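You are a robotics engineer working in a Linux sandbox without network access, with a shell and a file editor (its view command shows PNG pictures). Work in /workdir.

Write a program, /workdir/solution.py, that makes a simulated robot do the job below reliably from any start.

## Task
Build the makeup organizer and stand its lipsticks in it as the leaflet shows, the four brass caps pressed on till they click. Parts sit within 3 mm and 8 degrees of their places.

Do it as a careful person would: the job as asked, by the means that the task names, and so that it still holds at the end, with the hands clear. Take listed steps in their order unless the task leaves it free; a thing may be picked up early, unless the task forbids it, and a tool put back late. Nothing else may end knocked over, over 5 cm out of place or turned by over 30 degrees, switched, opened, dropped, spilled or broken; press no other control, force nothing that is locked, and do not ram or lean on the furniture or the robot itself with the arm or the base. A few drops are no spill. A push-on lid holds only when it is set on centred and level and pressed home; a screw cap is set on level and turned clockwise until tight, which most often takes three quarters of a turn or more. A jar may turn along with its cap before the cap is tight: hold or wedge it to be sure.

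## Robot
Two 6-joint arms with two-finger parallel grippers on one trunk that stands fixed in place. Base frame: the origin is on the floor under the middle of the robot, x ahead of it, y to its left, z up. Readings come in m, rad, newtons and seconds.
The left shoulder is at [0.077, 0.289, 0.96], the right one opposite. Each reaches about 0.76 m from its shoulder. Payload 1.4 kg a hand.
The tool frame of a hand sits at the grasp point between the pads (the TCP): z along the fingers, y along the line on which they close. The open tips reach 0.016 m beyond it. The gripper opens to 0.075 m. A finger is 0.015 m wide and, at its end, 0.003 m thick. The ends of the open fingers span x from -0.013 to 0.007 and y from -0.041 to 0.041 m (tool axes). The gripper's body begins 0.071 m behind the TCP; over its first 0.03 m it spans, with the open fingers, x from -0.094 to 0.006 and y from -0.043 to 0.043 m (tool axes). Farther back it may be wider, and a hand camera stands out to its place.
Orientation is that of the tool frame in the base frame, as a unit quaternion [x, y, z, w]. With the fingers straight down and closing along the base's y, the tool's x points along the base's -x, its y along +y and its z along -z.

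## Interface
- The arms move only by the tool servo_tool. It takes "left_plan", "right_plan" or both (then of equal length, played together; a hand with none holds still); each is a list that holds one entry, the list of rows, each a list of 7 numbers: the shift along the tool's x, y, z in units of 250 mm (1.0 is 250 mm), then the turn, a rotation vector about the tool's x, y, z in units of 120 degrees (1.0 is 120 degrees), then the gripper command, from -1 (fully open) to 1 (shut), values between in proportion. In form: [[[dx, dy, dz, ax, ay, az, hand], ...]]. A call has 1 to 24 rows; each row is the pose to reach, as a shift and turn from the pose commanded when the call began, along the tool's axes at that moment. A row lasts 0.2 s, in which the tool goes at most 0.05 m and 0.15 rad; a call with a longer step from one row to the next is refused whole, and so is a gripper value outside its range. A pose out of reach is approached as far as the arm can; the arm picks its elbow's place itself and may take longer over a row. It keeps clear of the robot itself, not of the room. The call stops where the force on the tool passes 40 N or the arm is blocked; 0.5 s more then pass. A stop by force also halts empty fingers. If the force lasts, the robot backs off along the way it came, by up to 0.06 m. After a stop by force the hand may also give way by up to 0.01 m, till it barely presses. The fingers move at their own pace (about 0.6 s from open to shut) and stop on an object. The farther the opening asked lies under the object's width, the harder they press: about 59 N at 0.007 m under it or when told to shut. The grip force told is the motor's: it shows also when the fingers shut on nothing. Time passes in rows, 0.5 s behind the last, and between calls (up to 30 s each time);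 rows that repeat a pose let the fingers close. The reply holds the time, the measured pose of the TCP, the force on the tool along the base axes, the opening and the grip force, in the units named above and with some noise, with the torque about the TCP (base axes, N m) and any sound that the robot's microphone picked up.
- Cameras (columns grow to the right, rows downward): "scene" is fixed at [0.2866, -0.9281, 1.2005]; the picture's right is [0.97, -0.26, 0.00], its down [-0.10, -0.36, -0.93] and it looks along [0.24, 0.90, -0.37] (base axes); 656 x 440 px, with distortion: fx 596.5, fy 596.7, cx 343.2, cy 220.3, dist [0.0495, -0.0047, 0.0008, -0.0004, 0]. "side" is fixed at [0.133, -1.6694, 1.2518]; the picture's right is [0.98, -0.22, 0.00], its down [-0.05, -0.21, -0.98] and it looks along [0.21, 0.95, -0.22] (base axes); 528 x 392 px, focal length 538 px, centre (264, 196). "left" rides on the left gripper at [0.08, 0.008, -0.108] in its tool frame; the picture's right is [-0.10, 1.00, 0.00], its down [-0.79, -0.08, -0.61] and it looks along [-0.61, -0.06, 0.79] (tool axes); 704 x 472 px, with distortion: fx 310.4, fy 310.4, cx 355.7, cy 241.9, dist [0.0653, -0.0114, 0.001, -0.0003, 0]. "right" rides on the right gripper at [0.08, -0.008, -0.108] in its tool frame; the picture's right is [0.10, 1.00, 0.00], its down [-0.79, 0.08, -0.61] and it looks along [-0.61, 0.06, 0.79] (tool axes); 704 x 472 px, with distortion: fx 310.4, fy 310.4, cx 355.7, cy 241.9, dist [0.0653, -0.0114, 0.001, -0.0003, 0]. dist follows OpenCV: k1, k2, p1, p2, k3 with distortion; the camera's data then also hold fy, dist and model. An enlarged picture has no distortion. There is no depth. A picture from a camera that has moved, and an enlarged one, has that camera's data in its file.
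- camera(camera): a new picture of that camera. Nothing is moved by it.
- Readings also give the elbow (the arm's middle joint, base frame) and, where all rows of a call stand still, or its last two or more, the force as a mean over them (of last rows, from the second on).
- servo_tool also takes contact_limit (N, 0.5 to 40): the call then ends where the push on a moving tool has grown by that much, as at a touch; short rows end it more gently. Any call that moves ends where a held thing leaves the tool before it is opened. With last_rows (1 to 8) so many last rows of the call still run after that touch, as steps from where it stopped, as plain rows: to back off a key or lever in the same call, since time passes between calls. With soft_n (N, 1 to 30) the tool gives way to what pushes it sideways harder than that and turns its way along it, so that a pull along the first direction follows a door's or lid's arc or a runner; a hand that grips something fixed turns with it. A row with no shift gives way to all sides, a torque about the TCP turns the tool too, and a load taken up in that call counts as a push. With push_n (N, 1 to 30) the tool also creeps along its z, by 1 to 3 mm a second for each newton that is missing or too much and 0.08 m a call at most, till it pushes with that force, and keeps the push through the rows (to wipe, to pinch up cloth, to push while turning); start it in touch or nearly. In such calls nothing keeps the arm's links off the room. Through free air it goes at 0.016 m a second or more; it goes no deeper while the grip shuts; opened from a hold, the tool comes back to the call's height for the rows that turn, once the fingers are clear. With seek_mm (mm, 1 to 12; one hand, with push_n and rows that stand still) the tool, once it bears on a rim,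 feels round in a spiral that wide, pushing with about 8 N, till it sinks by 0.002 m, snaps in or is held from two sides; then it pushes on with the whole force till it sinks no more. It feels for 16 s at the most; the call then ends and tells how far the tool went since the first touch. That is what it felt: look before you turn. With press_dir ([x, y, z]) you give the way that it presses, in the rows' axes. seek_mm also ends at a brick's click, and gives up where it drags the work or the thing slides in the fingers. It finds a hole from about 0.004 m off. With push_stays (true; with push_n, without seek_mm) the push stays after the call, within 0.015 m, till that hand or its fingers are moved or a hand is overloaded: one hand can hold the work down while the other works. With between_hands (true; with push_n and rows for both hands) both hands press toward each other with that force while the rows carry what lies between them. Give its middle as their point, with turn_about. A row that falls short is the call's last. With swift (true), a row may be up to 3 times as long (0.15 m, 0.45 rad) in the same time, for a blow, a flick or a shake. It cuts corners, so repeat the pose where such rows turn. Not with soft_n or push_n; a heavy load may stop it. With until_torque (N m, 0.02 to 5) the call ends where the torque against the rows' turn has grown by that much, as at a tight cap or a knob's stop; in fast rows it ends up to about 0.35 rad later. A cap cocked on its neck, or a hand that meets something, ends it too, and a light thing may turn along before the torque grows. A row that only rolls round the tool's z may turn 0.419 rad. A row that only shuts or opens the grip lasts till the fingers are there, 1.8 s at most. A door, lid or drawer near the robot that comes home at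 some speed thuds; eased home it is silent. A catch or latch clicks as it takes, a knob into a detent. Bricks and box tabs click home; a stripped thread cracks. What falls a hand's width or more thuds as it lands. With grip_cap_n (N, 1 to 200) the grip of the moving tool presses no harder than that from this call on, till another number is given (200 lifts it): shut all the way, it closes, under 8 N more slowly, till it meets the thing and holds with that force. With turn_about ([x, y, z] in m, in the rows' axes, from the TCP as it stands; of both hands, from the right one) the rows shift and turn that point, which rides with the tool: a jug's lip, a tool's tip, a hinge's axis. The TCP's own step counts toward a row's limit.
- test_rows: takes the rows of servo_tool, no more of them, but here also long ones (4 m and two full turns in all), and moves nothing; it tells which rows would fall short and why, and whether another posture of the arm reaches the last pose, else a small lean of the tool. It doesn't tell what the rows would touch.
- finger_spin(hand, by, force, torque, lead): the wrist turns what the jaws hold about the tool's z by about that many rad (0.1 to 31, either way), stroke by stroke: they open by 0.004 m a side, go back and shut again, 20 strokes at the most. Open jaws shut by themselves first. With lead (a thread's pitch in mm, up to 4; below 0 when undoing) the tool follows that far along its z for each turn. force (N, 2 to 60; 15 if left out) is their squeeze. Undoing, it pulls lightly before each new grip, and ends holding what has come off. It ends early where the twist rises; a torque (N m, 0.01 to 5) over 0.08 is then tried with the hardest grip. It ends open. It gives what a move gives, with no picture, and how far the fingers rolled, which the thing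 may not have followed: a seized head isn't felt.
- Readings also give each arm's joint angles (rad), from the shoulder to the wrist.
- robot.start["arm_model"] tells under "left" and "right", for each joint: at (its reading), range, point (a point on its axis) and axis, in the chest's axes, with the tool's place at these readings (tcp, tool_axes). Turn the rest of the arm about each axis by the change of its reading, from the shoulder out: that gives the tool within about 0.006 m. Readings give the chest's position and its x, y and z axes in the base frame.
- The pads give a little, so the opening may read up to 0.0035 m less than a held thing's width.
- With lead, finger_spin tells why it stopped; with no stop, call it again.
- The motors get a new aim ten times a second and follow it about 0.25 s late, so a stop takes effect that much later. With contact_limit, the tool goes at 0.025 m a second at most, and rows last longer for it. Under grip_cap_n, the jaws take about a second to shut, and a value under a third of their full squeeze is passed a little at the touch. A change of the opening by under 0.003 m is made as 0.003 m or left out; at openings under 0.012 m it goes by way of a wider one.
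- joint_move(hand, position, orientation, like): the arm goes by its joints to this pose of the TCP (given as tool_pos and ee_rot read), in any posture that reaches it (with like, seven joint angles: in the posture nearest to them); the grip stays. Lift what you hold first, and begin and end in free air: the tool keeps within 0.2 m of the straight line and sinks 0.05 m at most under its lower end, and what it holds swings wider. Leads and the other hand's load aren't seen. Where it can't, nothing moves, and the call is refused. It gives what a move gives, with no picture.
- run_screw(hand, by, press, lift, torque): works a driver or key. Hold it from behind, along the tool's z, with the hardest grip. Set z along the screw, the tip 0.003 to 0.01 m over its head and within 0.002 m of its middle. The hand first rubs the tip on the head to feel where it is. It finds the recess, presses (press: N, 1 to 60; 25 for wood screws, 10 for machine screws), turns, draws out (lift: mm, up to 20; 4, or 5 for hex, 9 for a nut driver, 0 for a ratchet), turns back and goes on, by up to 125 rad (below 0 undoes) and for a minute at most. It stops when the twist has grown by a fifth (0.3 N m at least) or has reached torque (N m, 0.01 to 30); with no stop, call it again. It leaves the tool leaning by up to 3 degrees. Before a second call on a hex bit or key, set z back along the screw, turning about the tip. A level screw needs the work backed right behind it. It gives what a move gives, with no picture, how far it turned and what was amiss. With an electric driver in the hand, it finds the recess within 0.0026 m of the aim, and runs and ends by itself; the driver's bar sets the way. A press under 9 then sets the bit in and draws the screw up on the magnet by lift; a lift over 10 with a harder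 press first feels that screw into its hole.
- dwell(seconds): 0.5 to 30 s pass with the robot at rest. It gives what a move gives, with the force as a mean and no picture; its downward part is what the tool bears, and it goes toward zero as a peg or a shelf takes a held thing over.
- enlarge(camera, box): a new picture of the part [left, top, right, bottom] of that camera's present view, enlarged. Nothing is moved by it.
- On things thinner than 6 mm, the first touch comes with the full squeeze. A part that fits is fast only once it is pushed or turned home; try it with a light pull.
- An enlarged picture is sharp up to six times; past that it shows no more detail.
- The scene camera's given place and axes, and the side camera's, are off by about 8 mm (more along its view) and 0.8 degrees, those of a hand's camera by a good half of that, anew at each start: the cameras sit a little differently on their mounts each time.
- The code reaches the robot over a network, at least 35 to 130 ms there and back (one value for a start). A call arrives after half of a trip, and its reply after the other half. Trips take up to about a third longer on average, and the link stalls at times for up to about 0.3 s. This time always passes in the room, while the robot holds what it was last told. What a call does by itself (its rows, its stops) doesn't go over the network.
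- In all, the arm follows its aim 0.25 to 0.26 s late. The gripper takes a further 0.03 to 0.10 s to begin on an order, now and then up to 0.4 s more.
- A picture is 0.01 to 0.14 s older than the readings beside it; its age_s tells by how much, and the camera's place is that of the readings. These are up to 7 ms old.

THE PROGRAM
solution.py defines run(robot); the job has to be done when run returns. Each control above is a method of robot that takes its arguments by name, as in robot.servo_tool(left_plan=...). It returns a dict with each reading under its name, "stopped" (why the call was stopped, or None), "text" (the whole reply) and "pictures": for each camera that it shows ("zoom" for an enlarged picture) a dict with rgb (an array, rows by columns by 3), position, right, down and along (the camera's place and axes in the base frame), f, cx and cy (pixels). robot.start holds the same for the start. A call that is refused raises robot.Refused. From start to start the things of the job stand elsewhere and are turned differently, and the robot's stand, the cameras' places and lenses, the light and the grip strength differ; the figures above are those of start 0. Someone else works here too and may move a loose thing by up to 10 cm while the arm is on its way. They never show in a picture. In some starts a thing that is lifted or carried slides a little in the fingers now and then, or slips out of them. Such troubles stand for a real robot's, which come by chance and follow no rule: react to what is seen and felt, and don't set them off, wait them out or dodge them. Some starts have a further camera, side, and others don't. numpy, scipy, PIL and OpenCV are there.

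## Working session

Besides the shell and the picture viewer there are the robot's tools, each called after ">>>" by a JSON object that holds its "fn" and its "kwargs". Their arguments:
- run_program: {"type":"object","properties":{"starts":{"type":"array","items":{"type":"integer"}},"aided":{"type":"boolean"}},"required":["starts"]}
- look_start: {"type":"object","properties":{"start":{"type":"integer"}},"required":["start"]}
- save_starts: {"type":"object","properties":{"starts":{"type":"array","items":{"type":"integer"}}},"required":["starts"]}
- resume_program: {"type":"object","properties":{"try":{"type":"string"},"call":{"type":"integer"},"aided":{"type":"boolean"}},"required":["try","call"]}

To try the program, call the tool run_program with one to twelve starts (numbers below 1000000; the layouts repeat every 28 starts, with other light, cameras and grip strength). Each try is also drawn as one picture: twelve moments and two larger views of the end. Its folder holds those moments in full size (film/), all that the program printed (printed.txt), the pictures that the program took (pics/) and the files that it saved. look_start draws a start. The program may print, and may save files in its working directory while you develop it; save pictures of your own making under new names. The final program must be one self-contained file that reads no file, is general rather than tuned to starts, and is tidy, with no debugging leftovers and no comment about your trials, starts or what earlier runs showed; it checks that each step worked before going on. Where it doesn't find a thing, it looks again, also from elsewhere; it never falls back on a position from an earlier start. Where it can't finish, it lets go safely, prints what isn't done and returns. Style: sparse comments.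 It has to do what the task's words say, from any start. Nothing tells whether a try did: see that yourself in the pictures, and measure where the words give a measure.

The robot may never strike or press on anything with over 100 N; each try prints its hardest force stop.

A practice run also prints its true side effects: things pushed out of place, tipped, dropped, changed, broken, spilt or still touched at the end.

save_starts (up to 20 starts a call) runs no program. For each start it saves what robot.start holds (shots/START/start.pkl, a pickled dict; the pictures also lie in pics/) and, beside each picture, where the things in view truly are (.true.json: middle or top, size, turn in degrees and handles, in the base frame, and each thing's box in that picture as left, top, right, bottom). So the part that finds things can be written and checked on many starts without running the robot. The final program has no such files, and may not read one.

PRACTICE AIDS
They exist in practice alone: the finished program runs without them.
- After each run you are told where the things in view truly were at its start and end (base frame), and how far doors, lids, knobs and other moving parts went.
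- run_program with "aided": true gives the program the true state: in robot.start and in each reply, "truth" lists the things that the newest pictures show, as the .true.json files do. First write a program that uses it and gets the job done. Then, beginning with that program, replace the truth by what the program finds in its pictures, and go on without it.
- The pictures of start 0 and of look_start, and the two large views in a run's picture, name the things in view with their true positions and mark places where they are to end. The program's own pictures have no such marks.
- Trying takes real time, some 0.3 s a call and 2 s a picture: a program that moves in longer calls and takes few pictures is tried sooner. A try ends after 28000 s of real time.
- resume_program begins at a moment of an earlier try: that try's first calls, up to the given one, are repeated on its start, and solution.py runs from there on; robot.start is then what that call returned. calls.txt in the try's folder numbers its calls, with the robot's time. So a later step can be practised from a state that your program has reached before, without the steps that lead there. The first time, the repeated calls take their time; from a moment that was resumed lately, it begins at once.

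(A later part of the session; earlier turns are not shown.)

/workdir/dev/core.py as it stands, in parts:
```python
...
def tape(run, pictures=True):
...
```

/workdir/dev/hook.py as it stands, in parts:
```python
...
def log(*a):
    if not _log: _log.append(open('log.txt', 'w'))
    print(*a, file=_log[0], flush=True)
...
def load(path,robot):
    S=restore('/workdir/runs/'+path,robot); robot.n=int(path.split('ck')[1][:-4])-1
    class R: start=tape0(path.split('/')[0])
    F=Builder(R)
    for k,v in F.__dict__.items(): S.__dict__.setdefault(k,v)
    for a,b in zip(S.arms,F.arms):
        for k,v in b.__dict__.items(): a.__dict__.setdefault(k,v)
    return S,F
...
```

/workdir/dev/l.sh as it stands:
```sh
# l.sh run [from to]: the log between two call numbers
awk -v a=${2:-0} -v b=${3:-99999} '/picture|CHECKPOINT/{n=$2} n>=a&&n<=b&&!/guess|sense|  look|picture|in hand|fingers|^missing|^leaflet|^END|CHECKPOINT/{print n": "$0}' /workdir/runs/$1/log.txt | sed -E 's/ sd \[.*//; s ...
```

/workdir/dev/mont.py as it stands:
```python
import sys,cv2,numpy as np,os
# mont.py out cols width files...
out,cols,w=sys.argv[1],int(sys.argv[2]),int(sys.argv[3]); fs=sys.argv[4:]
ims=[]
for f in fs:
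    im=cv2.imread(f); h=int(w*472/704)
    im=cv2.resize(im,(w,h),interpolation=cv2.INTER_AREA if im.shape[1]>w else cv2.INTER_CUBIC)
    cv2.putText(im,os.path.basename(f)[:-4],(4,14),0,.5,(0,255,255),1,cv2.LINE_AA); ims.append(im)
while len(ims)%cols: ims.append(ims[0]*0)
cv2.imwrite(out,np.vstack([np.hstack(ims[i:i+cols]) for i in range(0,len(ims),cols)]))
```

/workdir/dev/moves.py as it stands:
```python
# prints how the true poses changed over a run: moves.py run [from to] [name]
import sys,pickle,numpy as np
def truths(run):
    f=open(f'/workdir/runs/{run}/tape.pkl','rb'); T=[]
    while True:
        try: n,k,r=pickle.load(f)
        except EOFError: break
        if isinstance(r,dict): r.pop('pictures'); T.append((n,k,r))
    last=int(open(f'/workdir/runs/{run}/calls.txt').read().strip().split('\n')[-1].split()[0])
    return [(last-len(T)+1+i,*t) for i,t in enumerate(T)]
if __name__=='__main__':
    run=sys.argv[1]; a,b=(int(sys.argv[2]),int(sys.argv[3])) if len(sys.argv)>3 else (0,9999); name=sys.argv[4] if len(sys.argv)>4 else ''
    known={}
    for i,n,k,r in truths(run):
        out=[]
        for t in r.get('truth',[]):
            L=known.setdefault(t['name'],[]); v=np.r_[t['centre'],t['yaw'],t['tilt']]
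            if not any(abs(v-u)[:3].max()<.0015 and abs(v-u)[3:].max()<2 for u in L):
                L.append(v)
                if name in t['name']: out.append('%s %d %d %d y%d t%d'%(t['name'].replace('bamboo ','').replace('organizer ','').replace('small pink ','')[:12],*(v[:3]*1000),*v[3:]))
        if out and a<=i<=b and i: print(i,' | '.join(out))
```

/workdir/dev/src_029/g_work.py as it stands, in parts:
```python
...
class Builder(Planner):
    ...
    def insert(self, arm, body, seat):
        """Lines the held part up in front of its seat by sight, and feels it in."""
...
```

```bash
cd /workdir; awk '/picture/{n=$2} n>=275&&n<=292' runs/029_start6/log.txt | cut -c1-180; python dev/mont.py /tmp/m.png 3 520 runs/029_start6/o28[23].jpg runs/029_start6/o32[0-4].jpg $(grep -B3 -m1 "base is not" runs/029_start9/log.txt | awk '/picture/{printf "runs/029_start9/o%03d.jpg\n",$2}' | tail -1) $(grep -B3 -m1 "base is not" runs/029_start3/log.txt | awk '/picture/{printf "runs/029_start3/o%03d.jpg\n",$2}'| tail -1); python dev/moves.py 029_start6 305 330
```

```text
  picture 277
   in hand [-0.61  0.32  0.43  0.18  0.12 -0.27]
  look left deck 0.62/205 mirror r 0.57/59 long div 0.82/65 mirror 0.73/88 cup 0.67/28 orange l 0.76/60
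  picture 281
  look left deck 0.63/212 mirror r 0.55/58 long div 0.84/64 mirror 0.73/89 cup 0.67/28 orange l 0.77/58
  picture 282
  look left deck 0.65/243 mirror r 0.58/59 long div 0.85/62 mirror 0.74/88 cup 0.67/27 orange l 0.75/61
  picture 283
TROUBLE the base is not where it was
  look left deck 0.67/240 mirror r 0.55/48 long div 0.86/67 mirror 0.70/94 cup 0.75/21 orange l 0.81/47
  picture 285
  look scene base 0.74/152 deck 0.65/324 drawer 0.66/132 drawer 0.40/93 wall rac 0.72/225 mirror r 0.74/78 wall 0.89/3 wall 0.91/3 wall 0.54/7 short di 0.61/30 short di 0.68/31 lon
  picture 286
  look left deck 0.68/239 mirror r 0.54/39 long div 0.83/61 mirror 0.72/101 cup 0.73/18 orange l 0.77/47
  picture 288
  look left deck 0.68/240 mirror r 0.52/38 long div 0.85/61 mirror 0.74/98 cup 0.72/15 orange l 0.82/46
  picture 289
  look left deck 0.69/239 mirror r 0.54/38 long div 0.85/61 mirror 0.73/97 cup 0.73/17 orange l 0.80/45
  picture 290
TROUBLE the base is not where it was
  look left deck 0.69/239 mirror r 0.50/32 long div 0.87/64 mirror 0.72/99 cup 0.76/15 orange l 0.85/40
  picture 292
  look scene base 0.75/159 deck 0.68/313 drawer 0.64/132 drawer 0.41/90 wall rac 0.73/225 mirror r 0.72/78 wall 0.71/5 wall 0.92/4 wall 0.51/8 short di 0.62/30 short di 0.69/31 lon
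321 deck 632 273 755 y60 t0
```

View /tmp/m.png

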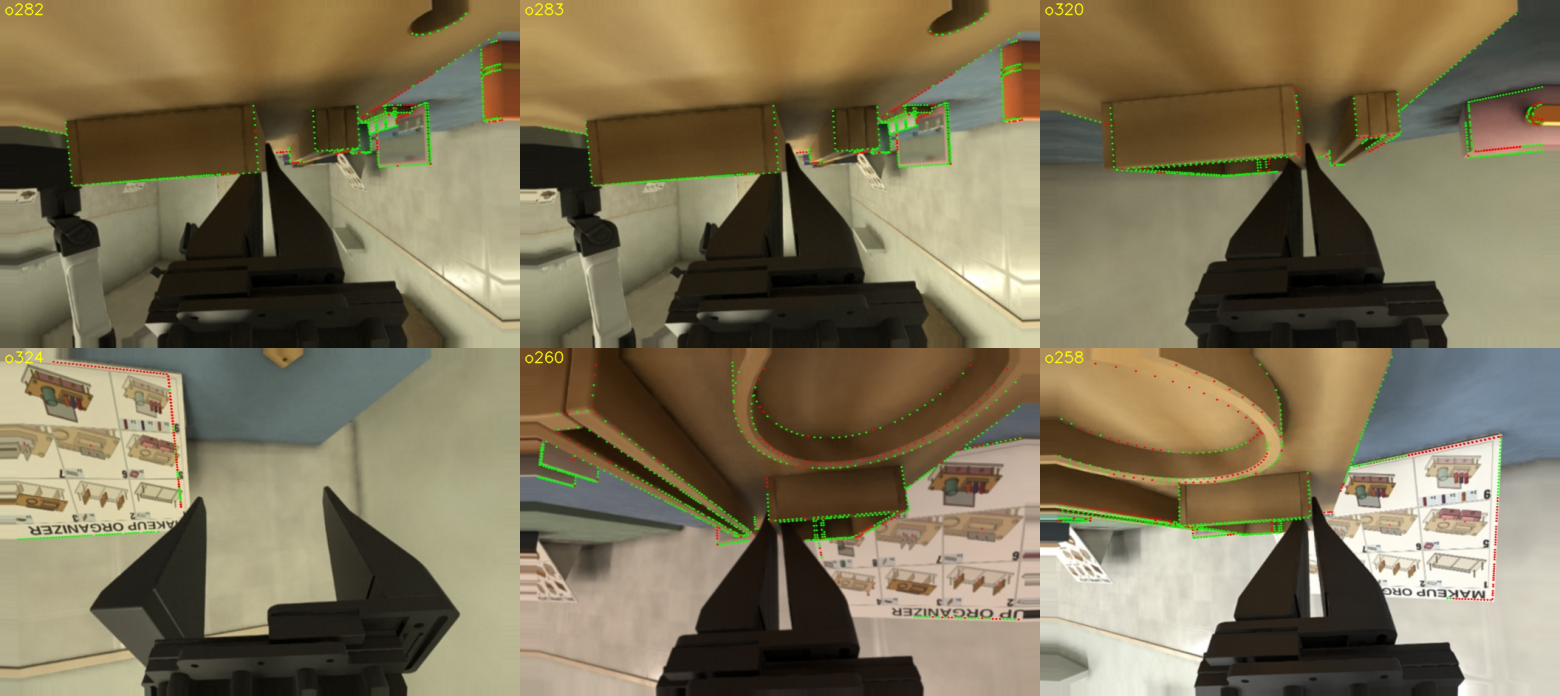

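```bash
cd /workdir; cat > dev/stat.py <<'E'
# stat.py batch: per kind of part, drives per insertion and tries
import sys,glob,re,collections
K=collections.defaultdict(list)
for run in sorted(glob.glob(f'/workdir/runs/{sys.argv[1]}_start*'),key=lambda r:int(r.split('start')[1])):
    cur=None; n=c=0; s=run.split('start')[1]
    for l in open(run+'/log.txt'):
        if l.startswith('took'): cur=l.split(' miss')[0][5:]; n=c=0
        elif 'drive' in l: n+=1
        elif 'caught' in l: c+=1
        elif l.startswith('plan'): park='park' in l
        elif l.startswith('placed') and not park: K[cur.split()[-1] if 'lip' in cur else cur].append((s,n,c)); n=c=0
        elif 'did not go in' in l: K[cur].append((s,-n,c)); n=c=0
for k,v in K.items():
    by=collections.defaultdict(list)
    for s,n,c in v: by[s].append(str(n) if n>=0 else 'X')
    print(k,' '.join('%s:%s'%(s,','.join(x)) for s,x in by.items()))
E
python dev/stat.py 029; for s in 0 4 10 1; do echo == $s; grep -n "^push\|pushed\|   drawer\|TROUBLE\|placed drawer\|plan drawer" runs/029_start$s/log.txt | sed -E 's/([0-9]\.[0-9])[0-9]+/\1/g; s/ +/ /g' | cut -c1-140| head -24; done
```

```text
wall 0:4,5,10 1:6,13,16 3:6,7,13 4:11,11,6 5:X,38,4,6 6:6,4,5 9:12,11,13 10:47,12,11 11:5,5,5 13:5,13,12 14:8,13,6 15:6,28,54,37
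deck 0:4 1:3 3:2,4 4:7 5:1,4 6:1,2 9:1,1 10:5 11:10 13:3 14:4 15:4
cap 0:2,2,2,3 1:2,2,2,2 3:2,2,7,4 4:2,2,2,4 5:3,2,2,3 10:2,2,4,3 11:2,2,8,3 14:2,8,2,1 15:2,2,4,7
drawer 0:10,16 1:9,10 3:1,1 4:9,9 5:8,9 10:9,20 11:15,10 13:2,1 14:19,9 15:52,11
long divider 0:26 1:13 3:9 4:65 5:8 10:5 11:5 14:27 15:8
short divider 0:6,6 1:6,6 3:137,24 4:15,8 5:X,X,X,9,X,X,X,2,X,163,X,X,X 10:6,5 11:50,6 13:6,12 14:7,116 15:6,14
cup 0:3 1:3 3:3 4:3 5:3 10:3 11:3 13:2 14:3 15:3
mirror 0:7 1:X,X,X,X,X 3:12 4:13 10:14 11:9 13:6 14:7 15:20
lipstick 0:5,5,4 1:5 3:5,5,4,3 4:6,5,5 10:5,4,6 11:5,5,5,5 13:6,4,5,6,4,4,6 14:5,5,6 15:5,5,5,4,8
== 0
411:TROUBLE the cap is not where it was
477:plan drawer left row 94 tilt 10 skew 0 0 cost 0.3 0.3 0.5 seat []
512:placed drawer [-0.7 0.3 53.4 -0.5 -0.4 0.4]
514:push left tilt 35 cost 1.2 []
521: pushed [ 4.4 0.4 6.4 -0.1 -0.4 -0.7]
527: drawer [ 1.1 -1.1 2.2 0.0 0.9 -0.0] [0.2 0.1 0.0 0.0 0.1 0.1]
528:TROUBLE the drawer is not shut
536:push left tilt 42 cost 0.7 []
543: pushed [-0.9 0.7 -0.1 -0.0 0.6 -0.1]
549: drawer [ 0.8 -1.2 -2.2 0.0 -0.7 -0. ] [0.2 0.3 0.1 0.0 0.1 0.2]
551:plan drawer left row 80 tilt 20 skew 0 0 cost 0.3 0.3 3.4 park [0.5 0.3 ] 0 []
571:placed drawer [ 1.6 0.5 -0.1 0.1 0.0 0.2]
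573:plan drawer left row 94 tilt 10 skew 0 0 cost 0.3 0.4 0.7 seat []
613:placed drawer [-0.5 -0.0 55.5 -2.0 -0.9 0.5]
615:push right tilt 42 cost 1.2 []
616:TROUBLE the right arm was stopped: out of reach
618:push right tilt 35 cost 1.2 []
624:TROUBLE the right arm was stopped: out of reach
626:push right tilt 47 cost 1.3 []
627:TROUBLE the right arm was stopped: out of reach
629:push left tilt 35 cost 1.4 []
633:TROUBLE the left arm was stopped: out of reach
== 4
387:plan drawer left row 21 tilt 10 skew 0 0 cost 0.3 0.3 0.6 seat []
420:placed drawer [ 1.9 -3.1 55.1 -2.9 2.0 0.3]
422:push right tilt 42 cost 1.2 []
428: pushed [ 0.4 2.7 3.7 0.4 -0.2 0.2]
434: drawer [ 1.6 -1.3 -6.6 0.0 -0.7 0.0] [0.2 0.3 0.1 0.1 0.1 0.2]
436:plan drawer left row 95 tilt 20 skew 0 0 cost 0.3 0.3 0.7 seat []
475:placed drawer [-0.1 -0.6 54.9 -1.6 -0.2 0.5]
477:push left tilt 35 cost 1.2 []
484: pushed [ 4.8 -0.0 7.6 0.0 -0.5 -0.3]
490: drawer [-0.1 -1.1 3.1 -0.0 0.4 -0.0] [0.2 0.1 0.1 0.0 0.1 0.1]
491:TROUBLE the drawer is not shut
501:push left tilt 42 cost 0.7 []
508: pushed [-0.8 0.2 -1.3 -0.1 0.1 0.1 ]
514: drawer [ 0.8 -1.3 -8.3 0.0 -1.2 0.0] [0.2 0.3 0.1 0.1 0.1 0.2]
768:TROUBLE the base is not where it was
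== 10
469:plan drawer left row 21 tilt 10 skew 0 0 cost 0.6 2.9 3.5 seat ['orange lipstick']
503:plan drawer left row 73 tilt 20 skew 0 0 cost 0.3 0.7 1.0 seat []
541:placed drawer [-0.6 -1.2 55.2 0.8 1.1 -0.0]
543:push left tilt 42 cost 1.0 []
549: pushed [ 1.0 0.9 -0.8 0.0 -0.1 0.1]
552: drawer [ 0. -1.2 -7.2 0.0 -0.8 0.0] [0.2 0.3 0.0 0.0 0.1 0.2]
554:plan drawer left row 59 tilt 20 skew 0 0 cost 0.4 0.3 3.8 park [0.4 0.4] 90 []
574:placed drawer [-1.1 -1.0 0.2 -0.2 0.4 0.3]
576:plan drawer left row 95 tilt 20 skew 0 0 cost 0.3 0.4 0.8 seat []
620:placed drawer [ 1.2 -1.3 53.7 0.8 1.1 -0.6]
622:push left tilt 35 cost 1.2 []
628: pushed [ 3.3 0.6 7.3 -0.0 -0.5 -0.3]
634: drawer [ 0.1 -1.1 2.2 -0.1 1.1 0.0] [0.2 0.1 0.0 0.0 0.1 0.1]
635:TROUBLE the drawer is not shut
640:push left tilt 42 cost 0.7 []
648: pushed [ 0.6 0.7 -2.3 -0.3 0.1 0.0]
653: drawer [ 0.3 -1.4 -7.8 0.1 -1.5 0.0] [0.2 0.3 0.1 0.1 0.1 0.2]
== 1
292:TROUBLE the left arm was stopped: stopped in row 4 (left hand): the held thing left the tool; the commanded pose is now the measured one
445:plan drawer left row 94 tilt 10 skew 0 0 cost 0.5 0.4 0.9 seat []
477:placed drawer [ 0.2 -1.3 52.5 -0.2 -0.0 -0.3]
479:push left tilt 35 cost 1.4 []
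487: pushed [ 2.9 -0.4 4.5 -0.1 -0.5 -0.5 ]
493: drawer [-0.3 -1.0 3.4 -0.2 1.4 0.0] [0.2 0.1 0.1 0.1 0.1 0.1]
494:TROUBLE the drawer is not shut
501:push right tilt 42 cost 1.1 []
506: pushed [-2.7 3.7 7.4 0.7 0.3 -0.0]
513: drawer [-2.0 -1.2 -5.7 -0.0 0.0 -0.0] [0.2 0.3 0.1 0.1 0.1 0.2]
515:plan drawer left row 91 tilt 28 skew 0 0 cost 1.3 1.1 2.4 seat []
550:placed drawer [ 2.3 -0.2 52.9 0.5 0.1 1.4]
552:push right tilt 42 cost 1.4 []
559: pushed [-2.9 1.4 8.1 0.2 0.3 0.2]
562: drawer [ 0.5 -1.2 0.2 0.0 -0.1 -0.0] [0.2 0.2 0.0 0.0 0.1 0.1]
822:TROUBLE the mirror did not go in
957:TROUBLE the mirror did not go in
1112:TROUBLE the mirror did not go in
1236:TROUBLE the mirror did not go in
1393:TROUBLE the mirror did not go in
1496:TROUBLE a part is not to be found
1549:TROUBLE a part is not to be found
1599:TROUBLE a part is not to be found
1648:TROUBLE a part is not to be found
```

```bash
cd /workdir; cat > dev/final.py <<'E'
# final.py batch: true places of the parts in the base's frame at the last time each was seen
import sys,glob,numpy as np
sys.path.insert(0,'/workdir/dev'); from moves import truths
WANT={'wall':[(100,0),(0,0),(-100,0)],'deck':[(0,0)],'drawer':[(50,-5.4),(-50,-5.4)],'long':[(-42,-14)],'short':[(-27.6,-14),(-56.4,-14)],'mirror':[(0,46)],'cup':[(58,-12)],'red':[(-70.9,-28.4)],'purple':[(-42,-28.4)],'orange':[(-13.1,-28.4)],'cap':[(x,y) for x in (122,-122) for y in (50,-50)]}
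def rel(t,b):
    a=np.radians(b['yaw']); d=(np.array(t['centre'])-b['centre'])*1000
    return np.array([d[0]*np.cos(a)+d[1]*np.sin(a),-d[0]*np.sin(a)+d[1]*np.cos(a),t['centre'][2]*1000,(t['yaw']-b['yaw']+45)%90-45,t['tilt']])
if __name__=='__main__':
  for run in sorted(glob.glob(f'/workdir/runs/{sys.argv[1]}_start*'),key=lambda r:int(r.split('start')[1])):
    if len(sys.argv)>2 and run.split('start')[1] not in sys.argv[2:]: continue
    last={}
    for i,n,k,r in truths(run.split('/')[-1]):
        T=r.get('truth',[]); b=[t for t in T if 'base' in t['name']]
        for t in T if b else ():
            kind=[w for w in WANT if w in t['name']]
            if kind:
                v=rel(t,b[0]); e=[v[:2]-w for w in WANT[kind[0]]]; j=np.argmin(np.linalg.norm(e,axis=1))
                if np.linalg.norm(e[j])<40 and v[2]>765: last[kind[0],j]=np.r_[e[j],v[2:]]
    print(run.split('/')[-1],' | '.join('%s %.1f %.1f %.0f%s t%.0f'%(k[0],*v[:3],' y%.0f'%v[3] if k[0] not in ('cup','cap','red','purple','orange') else '',v[4]) for k,v in sorted(last.items()) if np.hypot(*v[:2])>1.2 or v[4]>1.5 or k[0]=='drawer'))
E
python dev/final.py 029; python dev/mont.py /tmp/m.png 3 520 $(for p in "10 552" "10 634" "10 653" "4 434" "4 514" "0 549"; do set -- $p; sed -n "$(( $2 - 8 )),$2p" runs/029_start$1/log.txt | awk -v s=$1 '/picture/{printf "runs/029_start%s/o%03d.jpg\n",s,$2}' | tail -2; done)
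```

```text
029_start0 cup 1.1 2.1 849 t0 | deck 0.9 1.1 819 y0 t0 | drawer -0.4 0.7 777 y0 t0 | mirror 2.0 0.3 867 y0 t0 | orange 3.5 0.5 850 t0 | purple 1.3 0.7 850 t0 | red 2.2 -0.7 850 t0 | short 1.4 0.2 829 y0 t0 | wall 1.4 -0.2 776 y0 t0
029_start1 cap -0.3 1.3 819 t0 | cup -2.4 -0.9 849 t0 | drawer -0.2 -0.3 777 y0 t0 | drawer -0.2 -0.9 777 y0 t0 | long -1.5 -0.5 829 y-1 t0 | mirror 10.9 7.7 887 y-4 t12 | red -2.1 0.9 850 t0 | wall -1.0 1.5 776 y0 t0
029_start3 cup -1.1 -1.2 849 t0 | long -0.5 -1.4 829 y0 t0 | mirror -2.3 -0.8 867 y1 t0 | orange 1.6 -1.3 850 t0 | purple 1.4 -0.5 850 t0 | red 0.8 -1.0 850 t0 | short -0.6 -1.3 829 y5 t1 | short -0.4 -1.4 829 y1 t0 | wall -1.1 -0.8 776 y0 t0
029_start4 drawer -1.1 -29.7 777 y-3 t0 | drawer -0.7 0.1 777 y0 t0 | orange -1.1 0.8 850 t0 | purple -1.1 -1.3 850 t0 | red -1.5 -0.3 850 t0 | wall 0.7 -1.5 776 y0 t0
029_start5 cup -1.2 0.0 849 t0 | drawer -0.2 -5.5 777 y0 t0 | drawer -0.1 1.3 777 y0 t0 | long 1.8 5.7 829 y-26 t3 | short -5.8 1.1 863 y0 t1 | wall -1.0 0.8 776 y0 t0
029_start6 deck -1.2 1.9 852 y0 t0 | wall 0.9 1.1 776 y0 t0
029_start9 deck -1.7 1.5 852 y1 t1 | wall -1.0 -0.9 776 y0 t0
029_start10 cap 0.6 1.3 819 t0 | cup 0.6 1.8 849 t0 | deck 0.7 1.2 819 y0 t0 | drawer -1.2 0.9 777 y0 t0 | drawer -1.6 0.9 777 y0 t0 | long 1.0 0.9 829 y0 t0 | mirror 1.9 1.1 867 y0 t0 | orange 0.2 3.2 850 t0 | purple 1.4 2.0 850 t0 | red 1.5 1.5 850 t0 | short 0.9 1.7 829 y0 t0 | short 0.8 1.2 829 y0 t0 | wall 0.3 1.2 776 y0 t0
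029_start11 drawer 0.0 0.7 777 y0 t0 | drawer 0.7 -0.7 777 y1 t0 | orange -0.9 1.4 850 t0 | purple -2.4 -1.3 850 t0 | red -1.0 1.3 850 t0
029_start13 mirror -1.4 -0.4 867 y0 t0 | orange 3.3 2.4 851 t5 | purple 9.3 -1.5 851 t11 | short 3.8 -0.6 829 y3 t5 | short -6.9 -1.2 813 y22 t90 | wall 0.0 -1.3 776 y0 t0
029_start14 drawer -0.4 -2.1 777 y0 t0 | drawer 0.4 -2.2 777 y0 t0 | purple -1.0 1.3 850 t0 | red -2.2 0.4 850 t0
029_start15 drawer -0.7 -4.5 777 y-1 t0 | drawer -1.0 -7.0 777 y-1 t0 | long 1.3 -0.3 829 y0 t0 | orange 2.0 0.1 850 t0 | purple 2.0 -2.0 850 t0 | red -1.4 -1.3 850 t0 | short 1.0 -0.9 829 y3 t0 | wall -0.9 -1.1 776 y0 t0
```

View /tmp/m.png

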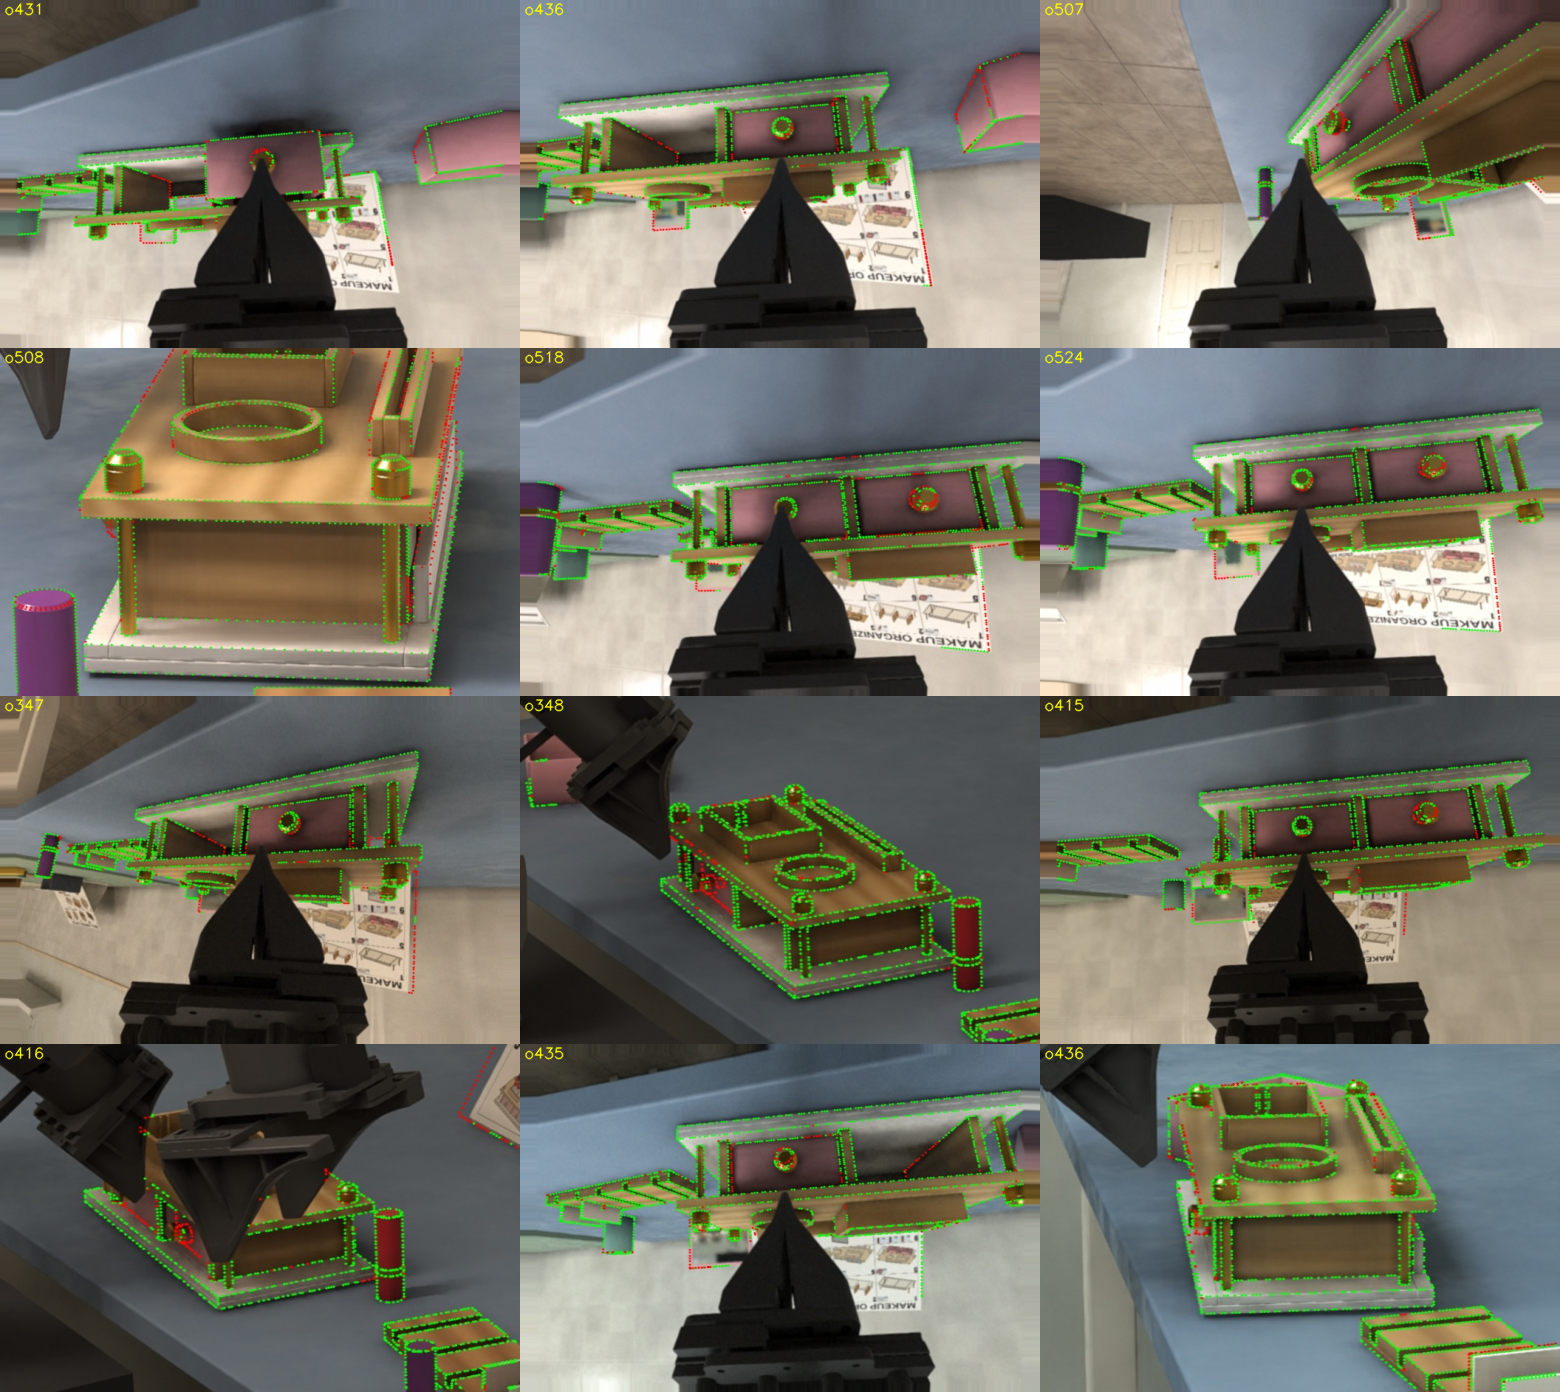

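```bash
cd /workdir; python - <<'E'
import sys,pickle,cv2,numpy as np
sys.path.insert(0,'dev'); from moves import truths; from final import rel
for run,lo,hi in (('029_start10',425,530),('029_start4',335,790),('029_start15',500,1025)):
    last=None
    for i,n,k,r in truths(run):
        T=r.get('truth',[]); b=[t for t in T if 'base' in t['name']]
        if b and lo<=i<=hi:
            v=sorted([tuple(rel(t,b[0]).round(1)[:4]) for t in T if 'drawer' in t['name'] and abs(rel(t,b[0])[:2]).max()<80])
            if v and (last is None or len(v)>len(last) or len(v)==len(last) and abs(np.array(v)-last).max()>1.3): print(run,i,np.array(v).tolist(),np.round(b[0]['centre'],3)[:2],b[0]['yaw']); last=v
f=open('runs/029_start10/tape.pkl','rb')
for i in range(525):
    n,k,r=pickle.load(f)
    if i in (436,524): im=cv2.imdecode(list(r['pictures'].values())[0]['rgb'],1)[...,::-1]; o=cv2.imread('runs/029_start10/o%d.jpg'%i); cv2.imwrite('/tmp/z%d.png'%i,cv2.resize(np.hstack([im[100:240,270:570],o[100:240,270:570]]),None,fx=2.6,fy=2.6,interpolation=cv2.INTER_CUBIC))
cv2.imwrite('/tmp/m.png',np.vstack([cv2.imread('/tmp/z436.png'),cv2.imread('/tmp/z524.png')]))
E
```

```text
029_start10 425 [[-50.6, -62.2, 777.0, -1.0]] [ 0.495 -0.048] -105.0
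029_start10 434 [[-51.6, -4.5, 778.0, 0.0]] [ 0.495 -0.048] -105.0
029_start10 492 [[-51.6, -4.5, 777.0, 0.0], [49.8, -73.6, 779.0, 1.0]] [ 0.495 -0.048] -105.0
029_start10 493 [[-51.6, -4.5, 777.0, 0.0], [49.9, -66.4, 778.0, 1.0]] [ 0.495 -0.048] -105.0
029_start10 494 [[-51.6, -4.5, 777.0, 0.0], [51.9, -58.6, 779.0, 1.0]] [ 0.495 -0.048] -105.0
029_start10 496 [[-51.6, -4.5, 777.0, 0.0], [51.2, -59.8, 777.0, 1.0]] [ 0.495 -0.048] -105.0
029_start10 505 [[-51.6, -4.5, 777.0, 0.0], [49.2, -9.6, 777.0, 0.0]] [ 0.495 -0.048] -105.0
029_start10 522 [[-51.6, -4.5, 777.0, 0.0], [48.8, -4.5, 778.0, 0.0]] [ 0.495 -0.048] -105.0
029_start4 335 [[-49.0, -59.5, 777.0, 2.0]] [ 0.45  -0.012] -95.0
029_start4 345 [[-50.6, -6.4, 777.0, -1.0]] [ 0.45  -0.012] -95.0
029_start4 380 [[-50.6, -6.4, 777.0, -1.0], [49.8, -75.9, 779.0, 0.0]] [ 0.45  -0.012] -95.0
029_start4 381 [[-50.6, -6.4, 777.0, -1.0], [49.2, -69.0, 779.0, 0.0]] [ 0.45  -0.012] -95.0
029_start4 382 [[-50.6, -6.4, 777.0, -1.0], [49.4, -59.9, 779.0, 0.0]] [ 0.45  -0.012] -95.0
029_start4 384 [[-50.6, -6.4, 777.0, -1.0], [49.4, -59.9, 777.0, 0.0]] [ 0.45  -0.012] -95.0
029_start4 393 [[-50.6, -6.4, 777.0, -1.0], [49.1, -10.8, 777.0, 0.0]] [ 0.45  -0.012] -95.0
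029_start4 413 [[-50.6, -6.4, 777.0, -1.0], [49.6, -4.7, 778.0, 0.0]] [ 0.45  -0.012] -95.0
029_start4 639 [[-50.9, -6.3, 777.0, -1.0], [49.7, -11.8, 777.0, -1.0]] [ 0.474 -0.011] -80.0
029_start4 640 [[-49.9, -5.8, 777.0, -1.0], [50.5, -20.6, 777.0, -2.0]] [ 0.483 -0.01 ] -54.0
029_start4 641 [[-50.9, -4.4, 777.0, -1.0], [49.0, -28.3, 777.0, -3.0]] [ 0.489 -0.021] -28.0
029_start4 642 [[-50.9, -4.9, 777.0, 0.0], [48.7, -34.1, 777.0, -3.0]] [ 0.496 -0.028] -10.0
029_start15 609 [[-50.3, -76.7, 778.0, 1.0]] [ 0.477 -0.063] -96.0
029_start15 610 [[-50.1, -68.6, 778.0, 1.0]] [ 0.477 -0.063] -96.0
029_start15 611 [[-50.9, -60.7, 778.0, 1.0]] [ 0.477 -0.063] -96.0
029_start15 623 [[-51.0, -12.4, 777.0, -1.0]] [ 0.477 -0.063] -96.0
029_start15 661 [[-51.0, -12.4, 777.0, -2.0], [48.4, -77.4, 780.0, -1.0]] [ 0.477 -0.063] -96.0
029_start15 662 [[-51.0, -12.4, 777.0, -2.0], [48.7, -71.3, 780.0, -1.0]] [ 0.477 -0.063] -96.0
029_start15 663 [[-51.0, -12.4, 777.0, -2.0], [48.4, -68.3, 780.0, -1.0]] [ 0.477 -0.063] -96.0
029_start15 666 [[-51.0, -12.4, 777.0, -1.0], [48.5, -69.3, 777.0, -1.0]] [ 0.477 -0.063] -96.0
029_start15 676 [[-51.0, -12.4, 777.0, -1.0], [49.3, -9.9, 777.0, -1.0]] [ 0.477 -0.063] -96.0
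```

View /tmp/m.png

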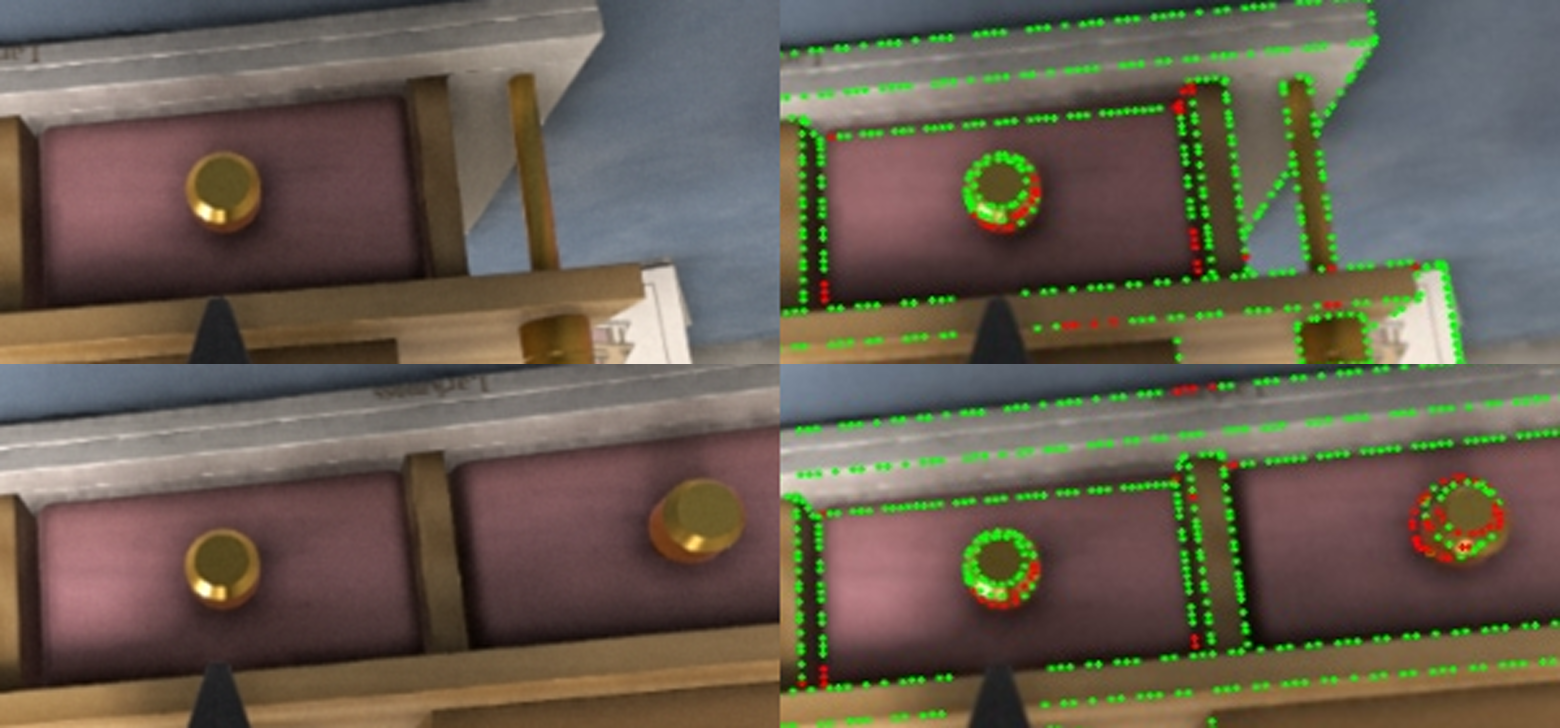

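```bash
cd /workdir; a=$(sh dev/l.sh 029_start5 | grep -m1 "plan long" | cut -d: -f1); sh dev/l.sh 029_start5 $a $((a+75)) | grep -v "short\|^[0-9]*: drive" | head -40; python dev/moves.py 029_start5 $a $((a+75)) long; echo; a=$(sh dev/l.sh 029_start1 | grep -m1 "plan mirror" | cut -d: -f1); sh dev/l.sh 029_start1 $a $((a+50)) | head -44; python dev/moves.py 029_start1 $a $((a+50)) mirror | head -30
```

```text
768: drawer [ 1.4 -1.1 -8.5 -0.0 -0.4 0. ] [0.2 0.3 0.0 0.0 0.0 0.2]
768: plan long divider right row 27 tilt 51 skew -56 11 cost 4.0 0.9 4.9 seat []
768: refit wall
774: took long divider miss 1.7 gap 0.0 39.5
774: refit mirror
774: faint cup
784: refit mirror rack
784: refit long divider
784: refit mirror
784: faint cup
786: plan long divider right row 28 tilt 54 skew -8 10 cost 3.5 0.9 4.5 seat []
790: took long divider miss 1.4 gap 1.8 53.0
798: watch [-1.3 -1.3 43.7 -0.9 0.7 0.3]
800: watch [-2.7 -1.4 29.1 0.0 4.5 0.5]
801: scene [-2.7 -1.4 29.1 0.0 4.5 0.5]
801: passed 2 [ 5.0 -0.4 17.5 -0.1 -5.1 -0.0]
801: passed 0 [-2.3 0.0 13.7 -0.1 -4.8 0.1 ]
801: passed 2 [-1.0 0.4 14.2 0.0 -2.7 0.0]
801: passed 2 [ 0.1 -0.8 8.2 0.0 -0.5 -0.2]
801: passed 2 [-0.8 -0.0 0.3 0.0 -0.1 -0.0]
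816: placed long divider [ 0. 0.9 0.2 -1.0 -0.0 -0.6 ]
829: watch [ 1.0 1.5 53.1 -0.1 -0.4 -0.3 ]
831: watch [-0.7 1. 41.4 0.0 0.4 0.1]
832: scene [-0.6 0.1 41.1 0.1 0.4 0.0]
832: passed 2 [-0.8 0.5 16.5 0.1 0.2 -0.1]
832: caught 2 [-0.6 -2.2 16.4 -0.5 0.2 -0.1]
781 long divider 709 -106 762 y-68 t9
782 long divider 713 -120 762 y-60 t9
794 long divider 714 -122 762 y-68 t1
795 long divider 712 -122 786 y-68 t0
797 long divider 538 23 873 y-93 t2
799 long divider 540 23 858 y-93 t5
805 long divider 542 23 854 y-94 t6
806 long divider 541 22 850 y-93 t6
807 long divider 534 22 846 y-93 t5
808 long divider 535 22 846 y-94 t3
810 long divider 537 21 837 y-94 t1
811 long divider 536 22 830 y-94 t0

588: placed cup [-0.5 0.1 0.1 -0.1 -0.2 -0. ]
588: plan mirror right row 29 tilt 65 skew -16 9 cost 1.4 1.2 2.7 seat []
588: refit mirror
590: refit mirror
592: took mirror miss 0.7 gap 4.6 51.1
600: refit mirror
602: watch [13.0 -8.4 30.5 -1.2 -2.2 3.9]
604: watch [-4.7 -3.1 23.7 -0.7 3.1 -0.0]
605: scene [-4.7 -3.1 23.7 -0.7 3.1 -0.0]
607: watch [-5.6 -0.5 25.4 -0.0 3.1 0.0]
608: scene [-5.6 -0.5 25.4 -0.0 3.1 0.0]
608: drive [ 5. 0. 14.1 0. -3. 0. ] [ 4.2 2.4 16.4 0.5 -2.9 0.0]
608: drive [ 5. 0. 10. 0. -3. 0.] [ 5.0 2.3 14.9 0.4 -2.9 0.1]
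608: drive [ 5. 0.8 9.9 0. -3. 0. ] [ 5.1 2.3 14.8 0.4 -2.9 0.1]
608: drive [ 5. -0.9 9.9 0. -3. 0. ] [ 5.3 -0.0 14.4 -0.0 -3.1 0.1]
608: drive [ 5. 1.4 9.4 0. -3. 0. ] [ 6.3 0.2 14.8 -0.0 -3.2 0.0]
608: drive [ 5. 3.2 9.4 0. -3. 0. ] [ 5.7 1.3 14.0 -0.2 -3.2 0.2]
608: drive [ 5. 5.3 9.4 0. -3. 0. ] [ 5.8 1.6 13.8 -0.9 -3.4 0.2 ]
608: drive [ 5. 7.7 9.4 0. -3. 0. ] [ 5.9 2.0 13.8 -1.1 -3.4 0.1]
608: drive [ 5. 10.4 9.4 0. -3. 0. ] [ 5.6 2.7 14.0 -1.4 -3.5 0.1 ]
608: drive [ 5. 1.2 9.0 0. -3. 0. ] [ 5.2 2.3 13.5 -0.0 -3.0 0.1 ]
608: drive [ 5. -0.5 9.0 0. -3. 0. ] [ 5.2 1.9 13.7 0.3 -3.0 0.2]
608: drive [ 5. -2.6 9.0 0. -3. 0. ] [ 5.2 1.7 13.4 0.4 -3.0 0.2]
608: drive [ 5. -5.0 9.0 0. -3. 0. ] [ 5.5 1.2 13.4 0.8 -2.9 0.3]
608: drive [ 5. -7.7 9.0 0. -3. 0. ] [ 5.8 1.0 13.3 1.2 -3.0 0.4]
608: drive [ 5. -10.7 9.0 0. -3. 0. ] [ 5.7 0.6 13.1 1.7 -2.9 0.5]
608: drive [ 5. -14.0 9.0 0. -3. 0. ] [ 5.9 0.1 12.9 2.3 -3.0 0.6]
608: caught 2 [ 5.9 0.1 12.9 2.3 -3.0 0.6]
608: faint cup
629: watch [-5.1 -1.1 18.6 -0.6 2.9 1.2]
630: scene [-5.1 -1.1 18.6 -0.6 2.9 1.2]
630: drive [ 5. 0. 11.5 0. -3. 0. ] [ 5.4 0.1 15.4 -0.2 -2.9 -0.1]
630: drive [ 5. 0. 10. 0. -3. 0.] [ 4.7 0.0 14.3 -0.1 -2.9 -0.0]
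630: drive [ 5. -1.4 9.3 0. -3. 0. ] [ 6.4 -3.2 15.1 -0.6 -3.2 -0.1]
630: drive [ 5. -1.7 10.1 0. -3. 0. ] [ 5.9 -2.7 15.2 -0.4 -3.1 -0.1]
630: drive [ 5. 0.0 10.1 0. -3. 0. ] [ 7.1 -3.6 14.8 -0.7 -3.5 0.1 ]
630: drive [ 5. 2.1 10.1 0. -3. 0. ] [ 6.6 -1.1 15.3 -0.6 -3.4 0.1]
630: drive [ 5. 4.5 10.1 0. -3. 0. ] [ 6.1 0.2 14.5 -0.7 -3.4 0.1]
630: drive [ 5. 7.2 10.1 0. -3. 0. ] [ 6.4 0.4 14.6 -1.1 -3.4 0.0]
630: drive [ 5. 10.2 10.1 0. -3. 0. ] [ 6.0 0.9 14.3 -1.4 -3.5 0.0]
630: drive [ 5. 13.5 10.1 0. -3. 0. ] [ 6.0 1.1 14.5 -2.2 -3.4 -0.2]
630: drive [ 5. -0.3 9.5 0. -3. 0. ] [ 6.3 -1.3 15.1 -0.8 -3.0 0. ]
630: drive [ 5. -2.1 9.5 0. -3. 0. ] [ 6.9 -2.5 14.9 -0.6 -2.9 0. ]
630: drive [ 5. -4.2 9.5 0. -3. 0. ] [ 6.6 -4.3 15.0 -0.6 -3.0 -0.0]
598 framed mirro 635 -132 800 y-110 t1
599 framed mirro 635 -131 828 y-110 t2
601 framed mirro 514 55 899 y-88 t2
603 framed mirro 519 66 891 y-92 t3
606 framed mirro 521 66 893 y-92 t3
612 framed mirro 520 66 888 y-92 t3
613 framed mirro 520 66 886 y-92 t3
616 framed mirro 522 67 887 y-92 t3
620 framed mirro 518 65 886 y-92 t4
626 framed mirro 521 68 885 y-91 t4
631 framed mirro 519 64 891 y-92 t3
```

```bash
cd /workdir; cat > dev/rel.py <<'E'
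# rel.py run from to name: true pose in the base's frame whenever it changes
import sys,numpy as np
sys.path.insert(0,'/workdir/dev'); from moves import truths; from final import rel
seen=[]; B=None
for i,n,k,r in truths(sys.argv[1]):
    T=r.get('truth',[]); b=[t for t in T if 'base' in t['name']]; B=b[0] if b else B
    for t in T:
        if B and sys.argv[4] in t['name'] and int(sys.argv[2])<=i<=int(sys.argv[3]):
            v=rel(t,B)
            if not any(abs(v-u).max()<1.2 for u in seen) and abs(v[:2]).max()<170: seen.append(v); print(i,'%.1f %.1f %.0f y%.0f t%.0f'%tuple(v),end=' | ')
print()
E
python dev/rel.py 029_start5 795 900 long; python dev/rel.py 029_start1 595 700 mirror; awk '/picture/{n=$2} n>=597&&n<=608&&/look|refit|in hand|faint/' runs/029_start1/log.txt | cut -c1-200; python dev/mont.py /tmp/m.png 3 520 runs/029_start1/o{600,602,604,605,607,608}.jpg runs/029_start5/o{800,801,816}.jpg
```

```text
797 -43.4 -10.5 873 y-5 t2 | 799 -45.4 -10.4 858 y-5 t5 | 805 -47.4 -10.4 854 y-6 t6 | 806 -46.4 -9.4 850 y-5 t6 | 807 -39.4 -9.6 846 y-5 t5 | 808 -40.4 -9.6 846 y-6 t3 | 810 -42.3 -8.5 837 y-6 t1 | 811 -41.4 -9.6 830 y-6 t0 | 844 -40.4 -9.6 829 y-6 t2 | 845 -42.4 -11.5 829 y-5 t0 | 856 -42.4 -10.5 829 y-5 t2 | 891 -40.4 -9.6 831 y-5 t3 | 
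601 8.5 42.7 899 y0 t2 | 603 -2.3 48.1 891 y-4 t3 | 606 -2.3 50.1 893 y-4 t3 | 612 -2.3 49.1 888 y-4 t3 | 613 -2.3 49.1 886 y-4 t3 | 616 -3.2 51.1 887 y-4 t3 | 620 -1.4 47.1 886 y-4 t4 | 626 -4.3 50.2 885 y-3 t4 | 631 -0.3 48.0 891 y-4 t3 | 646 -4.1 53.2 887 y-4 t3 | 660 -3.1 55.1 886 y-4 t3 | 668 -2.3 48.1 894 y-4 t3 | 673 -0.3 49.0 889 y-4 t3 | 674 -1.2 51.1 886 y-4 t3 | 683 -2.1 53.1 887 y-4 t3 | 688 2.8 51.9 899 y-5 t0 | 697 -2.4 47.1 891 y-4 t5 | 699 -3.3 49.1 888 y-4 t5 | 
   in hand [ 1.97  0.83  3.43  0.42 -2.78 -0.32]
  look right deck 0.87/85 short di 0.71/37 short di 0.77/38 long div 0.66/60 mirror 0.43/163 cup 0.35/114 cap 0.78/3 cap 0.53/37
   refit mirror
  look right deck 0.83/84 short di 0.78/39 short di 0.82/43 long div 0.65/55 mirror 0.73/124 cup 0.33/97 cap 0.31/14
  look scene base 0.60/205 deck 0.68/256 drawer 0.10/4 drawer 0.14/2 wall 0.67/2 wall 0.46/2 wall 0.84/11 short di 0.89/5 short di 0.62/2 long div 0.89/5 mirror 0.40/197 cup 0.63/96 red lips 0.76/122 
  look right deck 0.77/77 short di 0.77/42 short di 0.84/44 long div 0.68/61 mirror 0.75/126 cup 0.29/94 cap 0.12/11
  look scene base 0.60/211 deck 0.68/254 drawer 0.14/2 drawer 0.13/2 wall 0.51/2 wall 0.51/2 wall 0.88/11 short di 0.84/4 short di 0.89/1 long div 0.87/5 mirror 0.42/197 cup 0.62/95 red lips 0.76/117 
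  look right deck 0.73/106 short di 0.70/49 short di 0.82/44 long div 0.67/63 mirror 0.78/126 cup 0.41/102 cap 0.35/16
   faint cup
```

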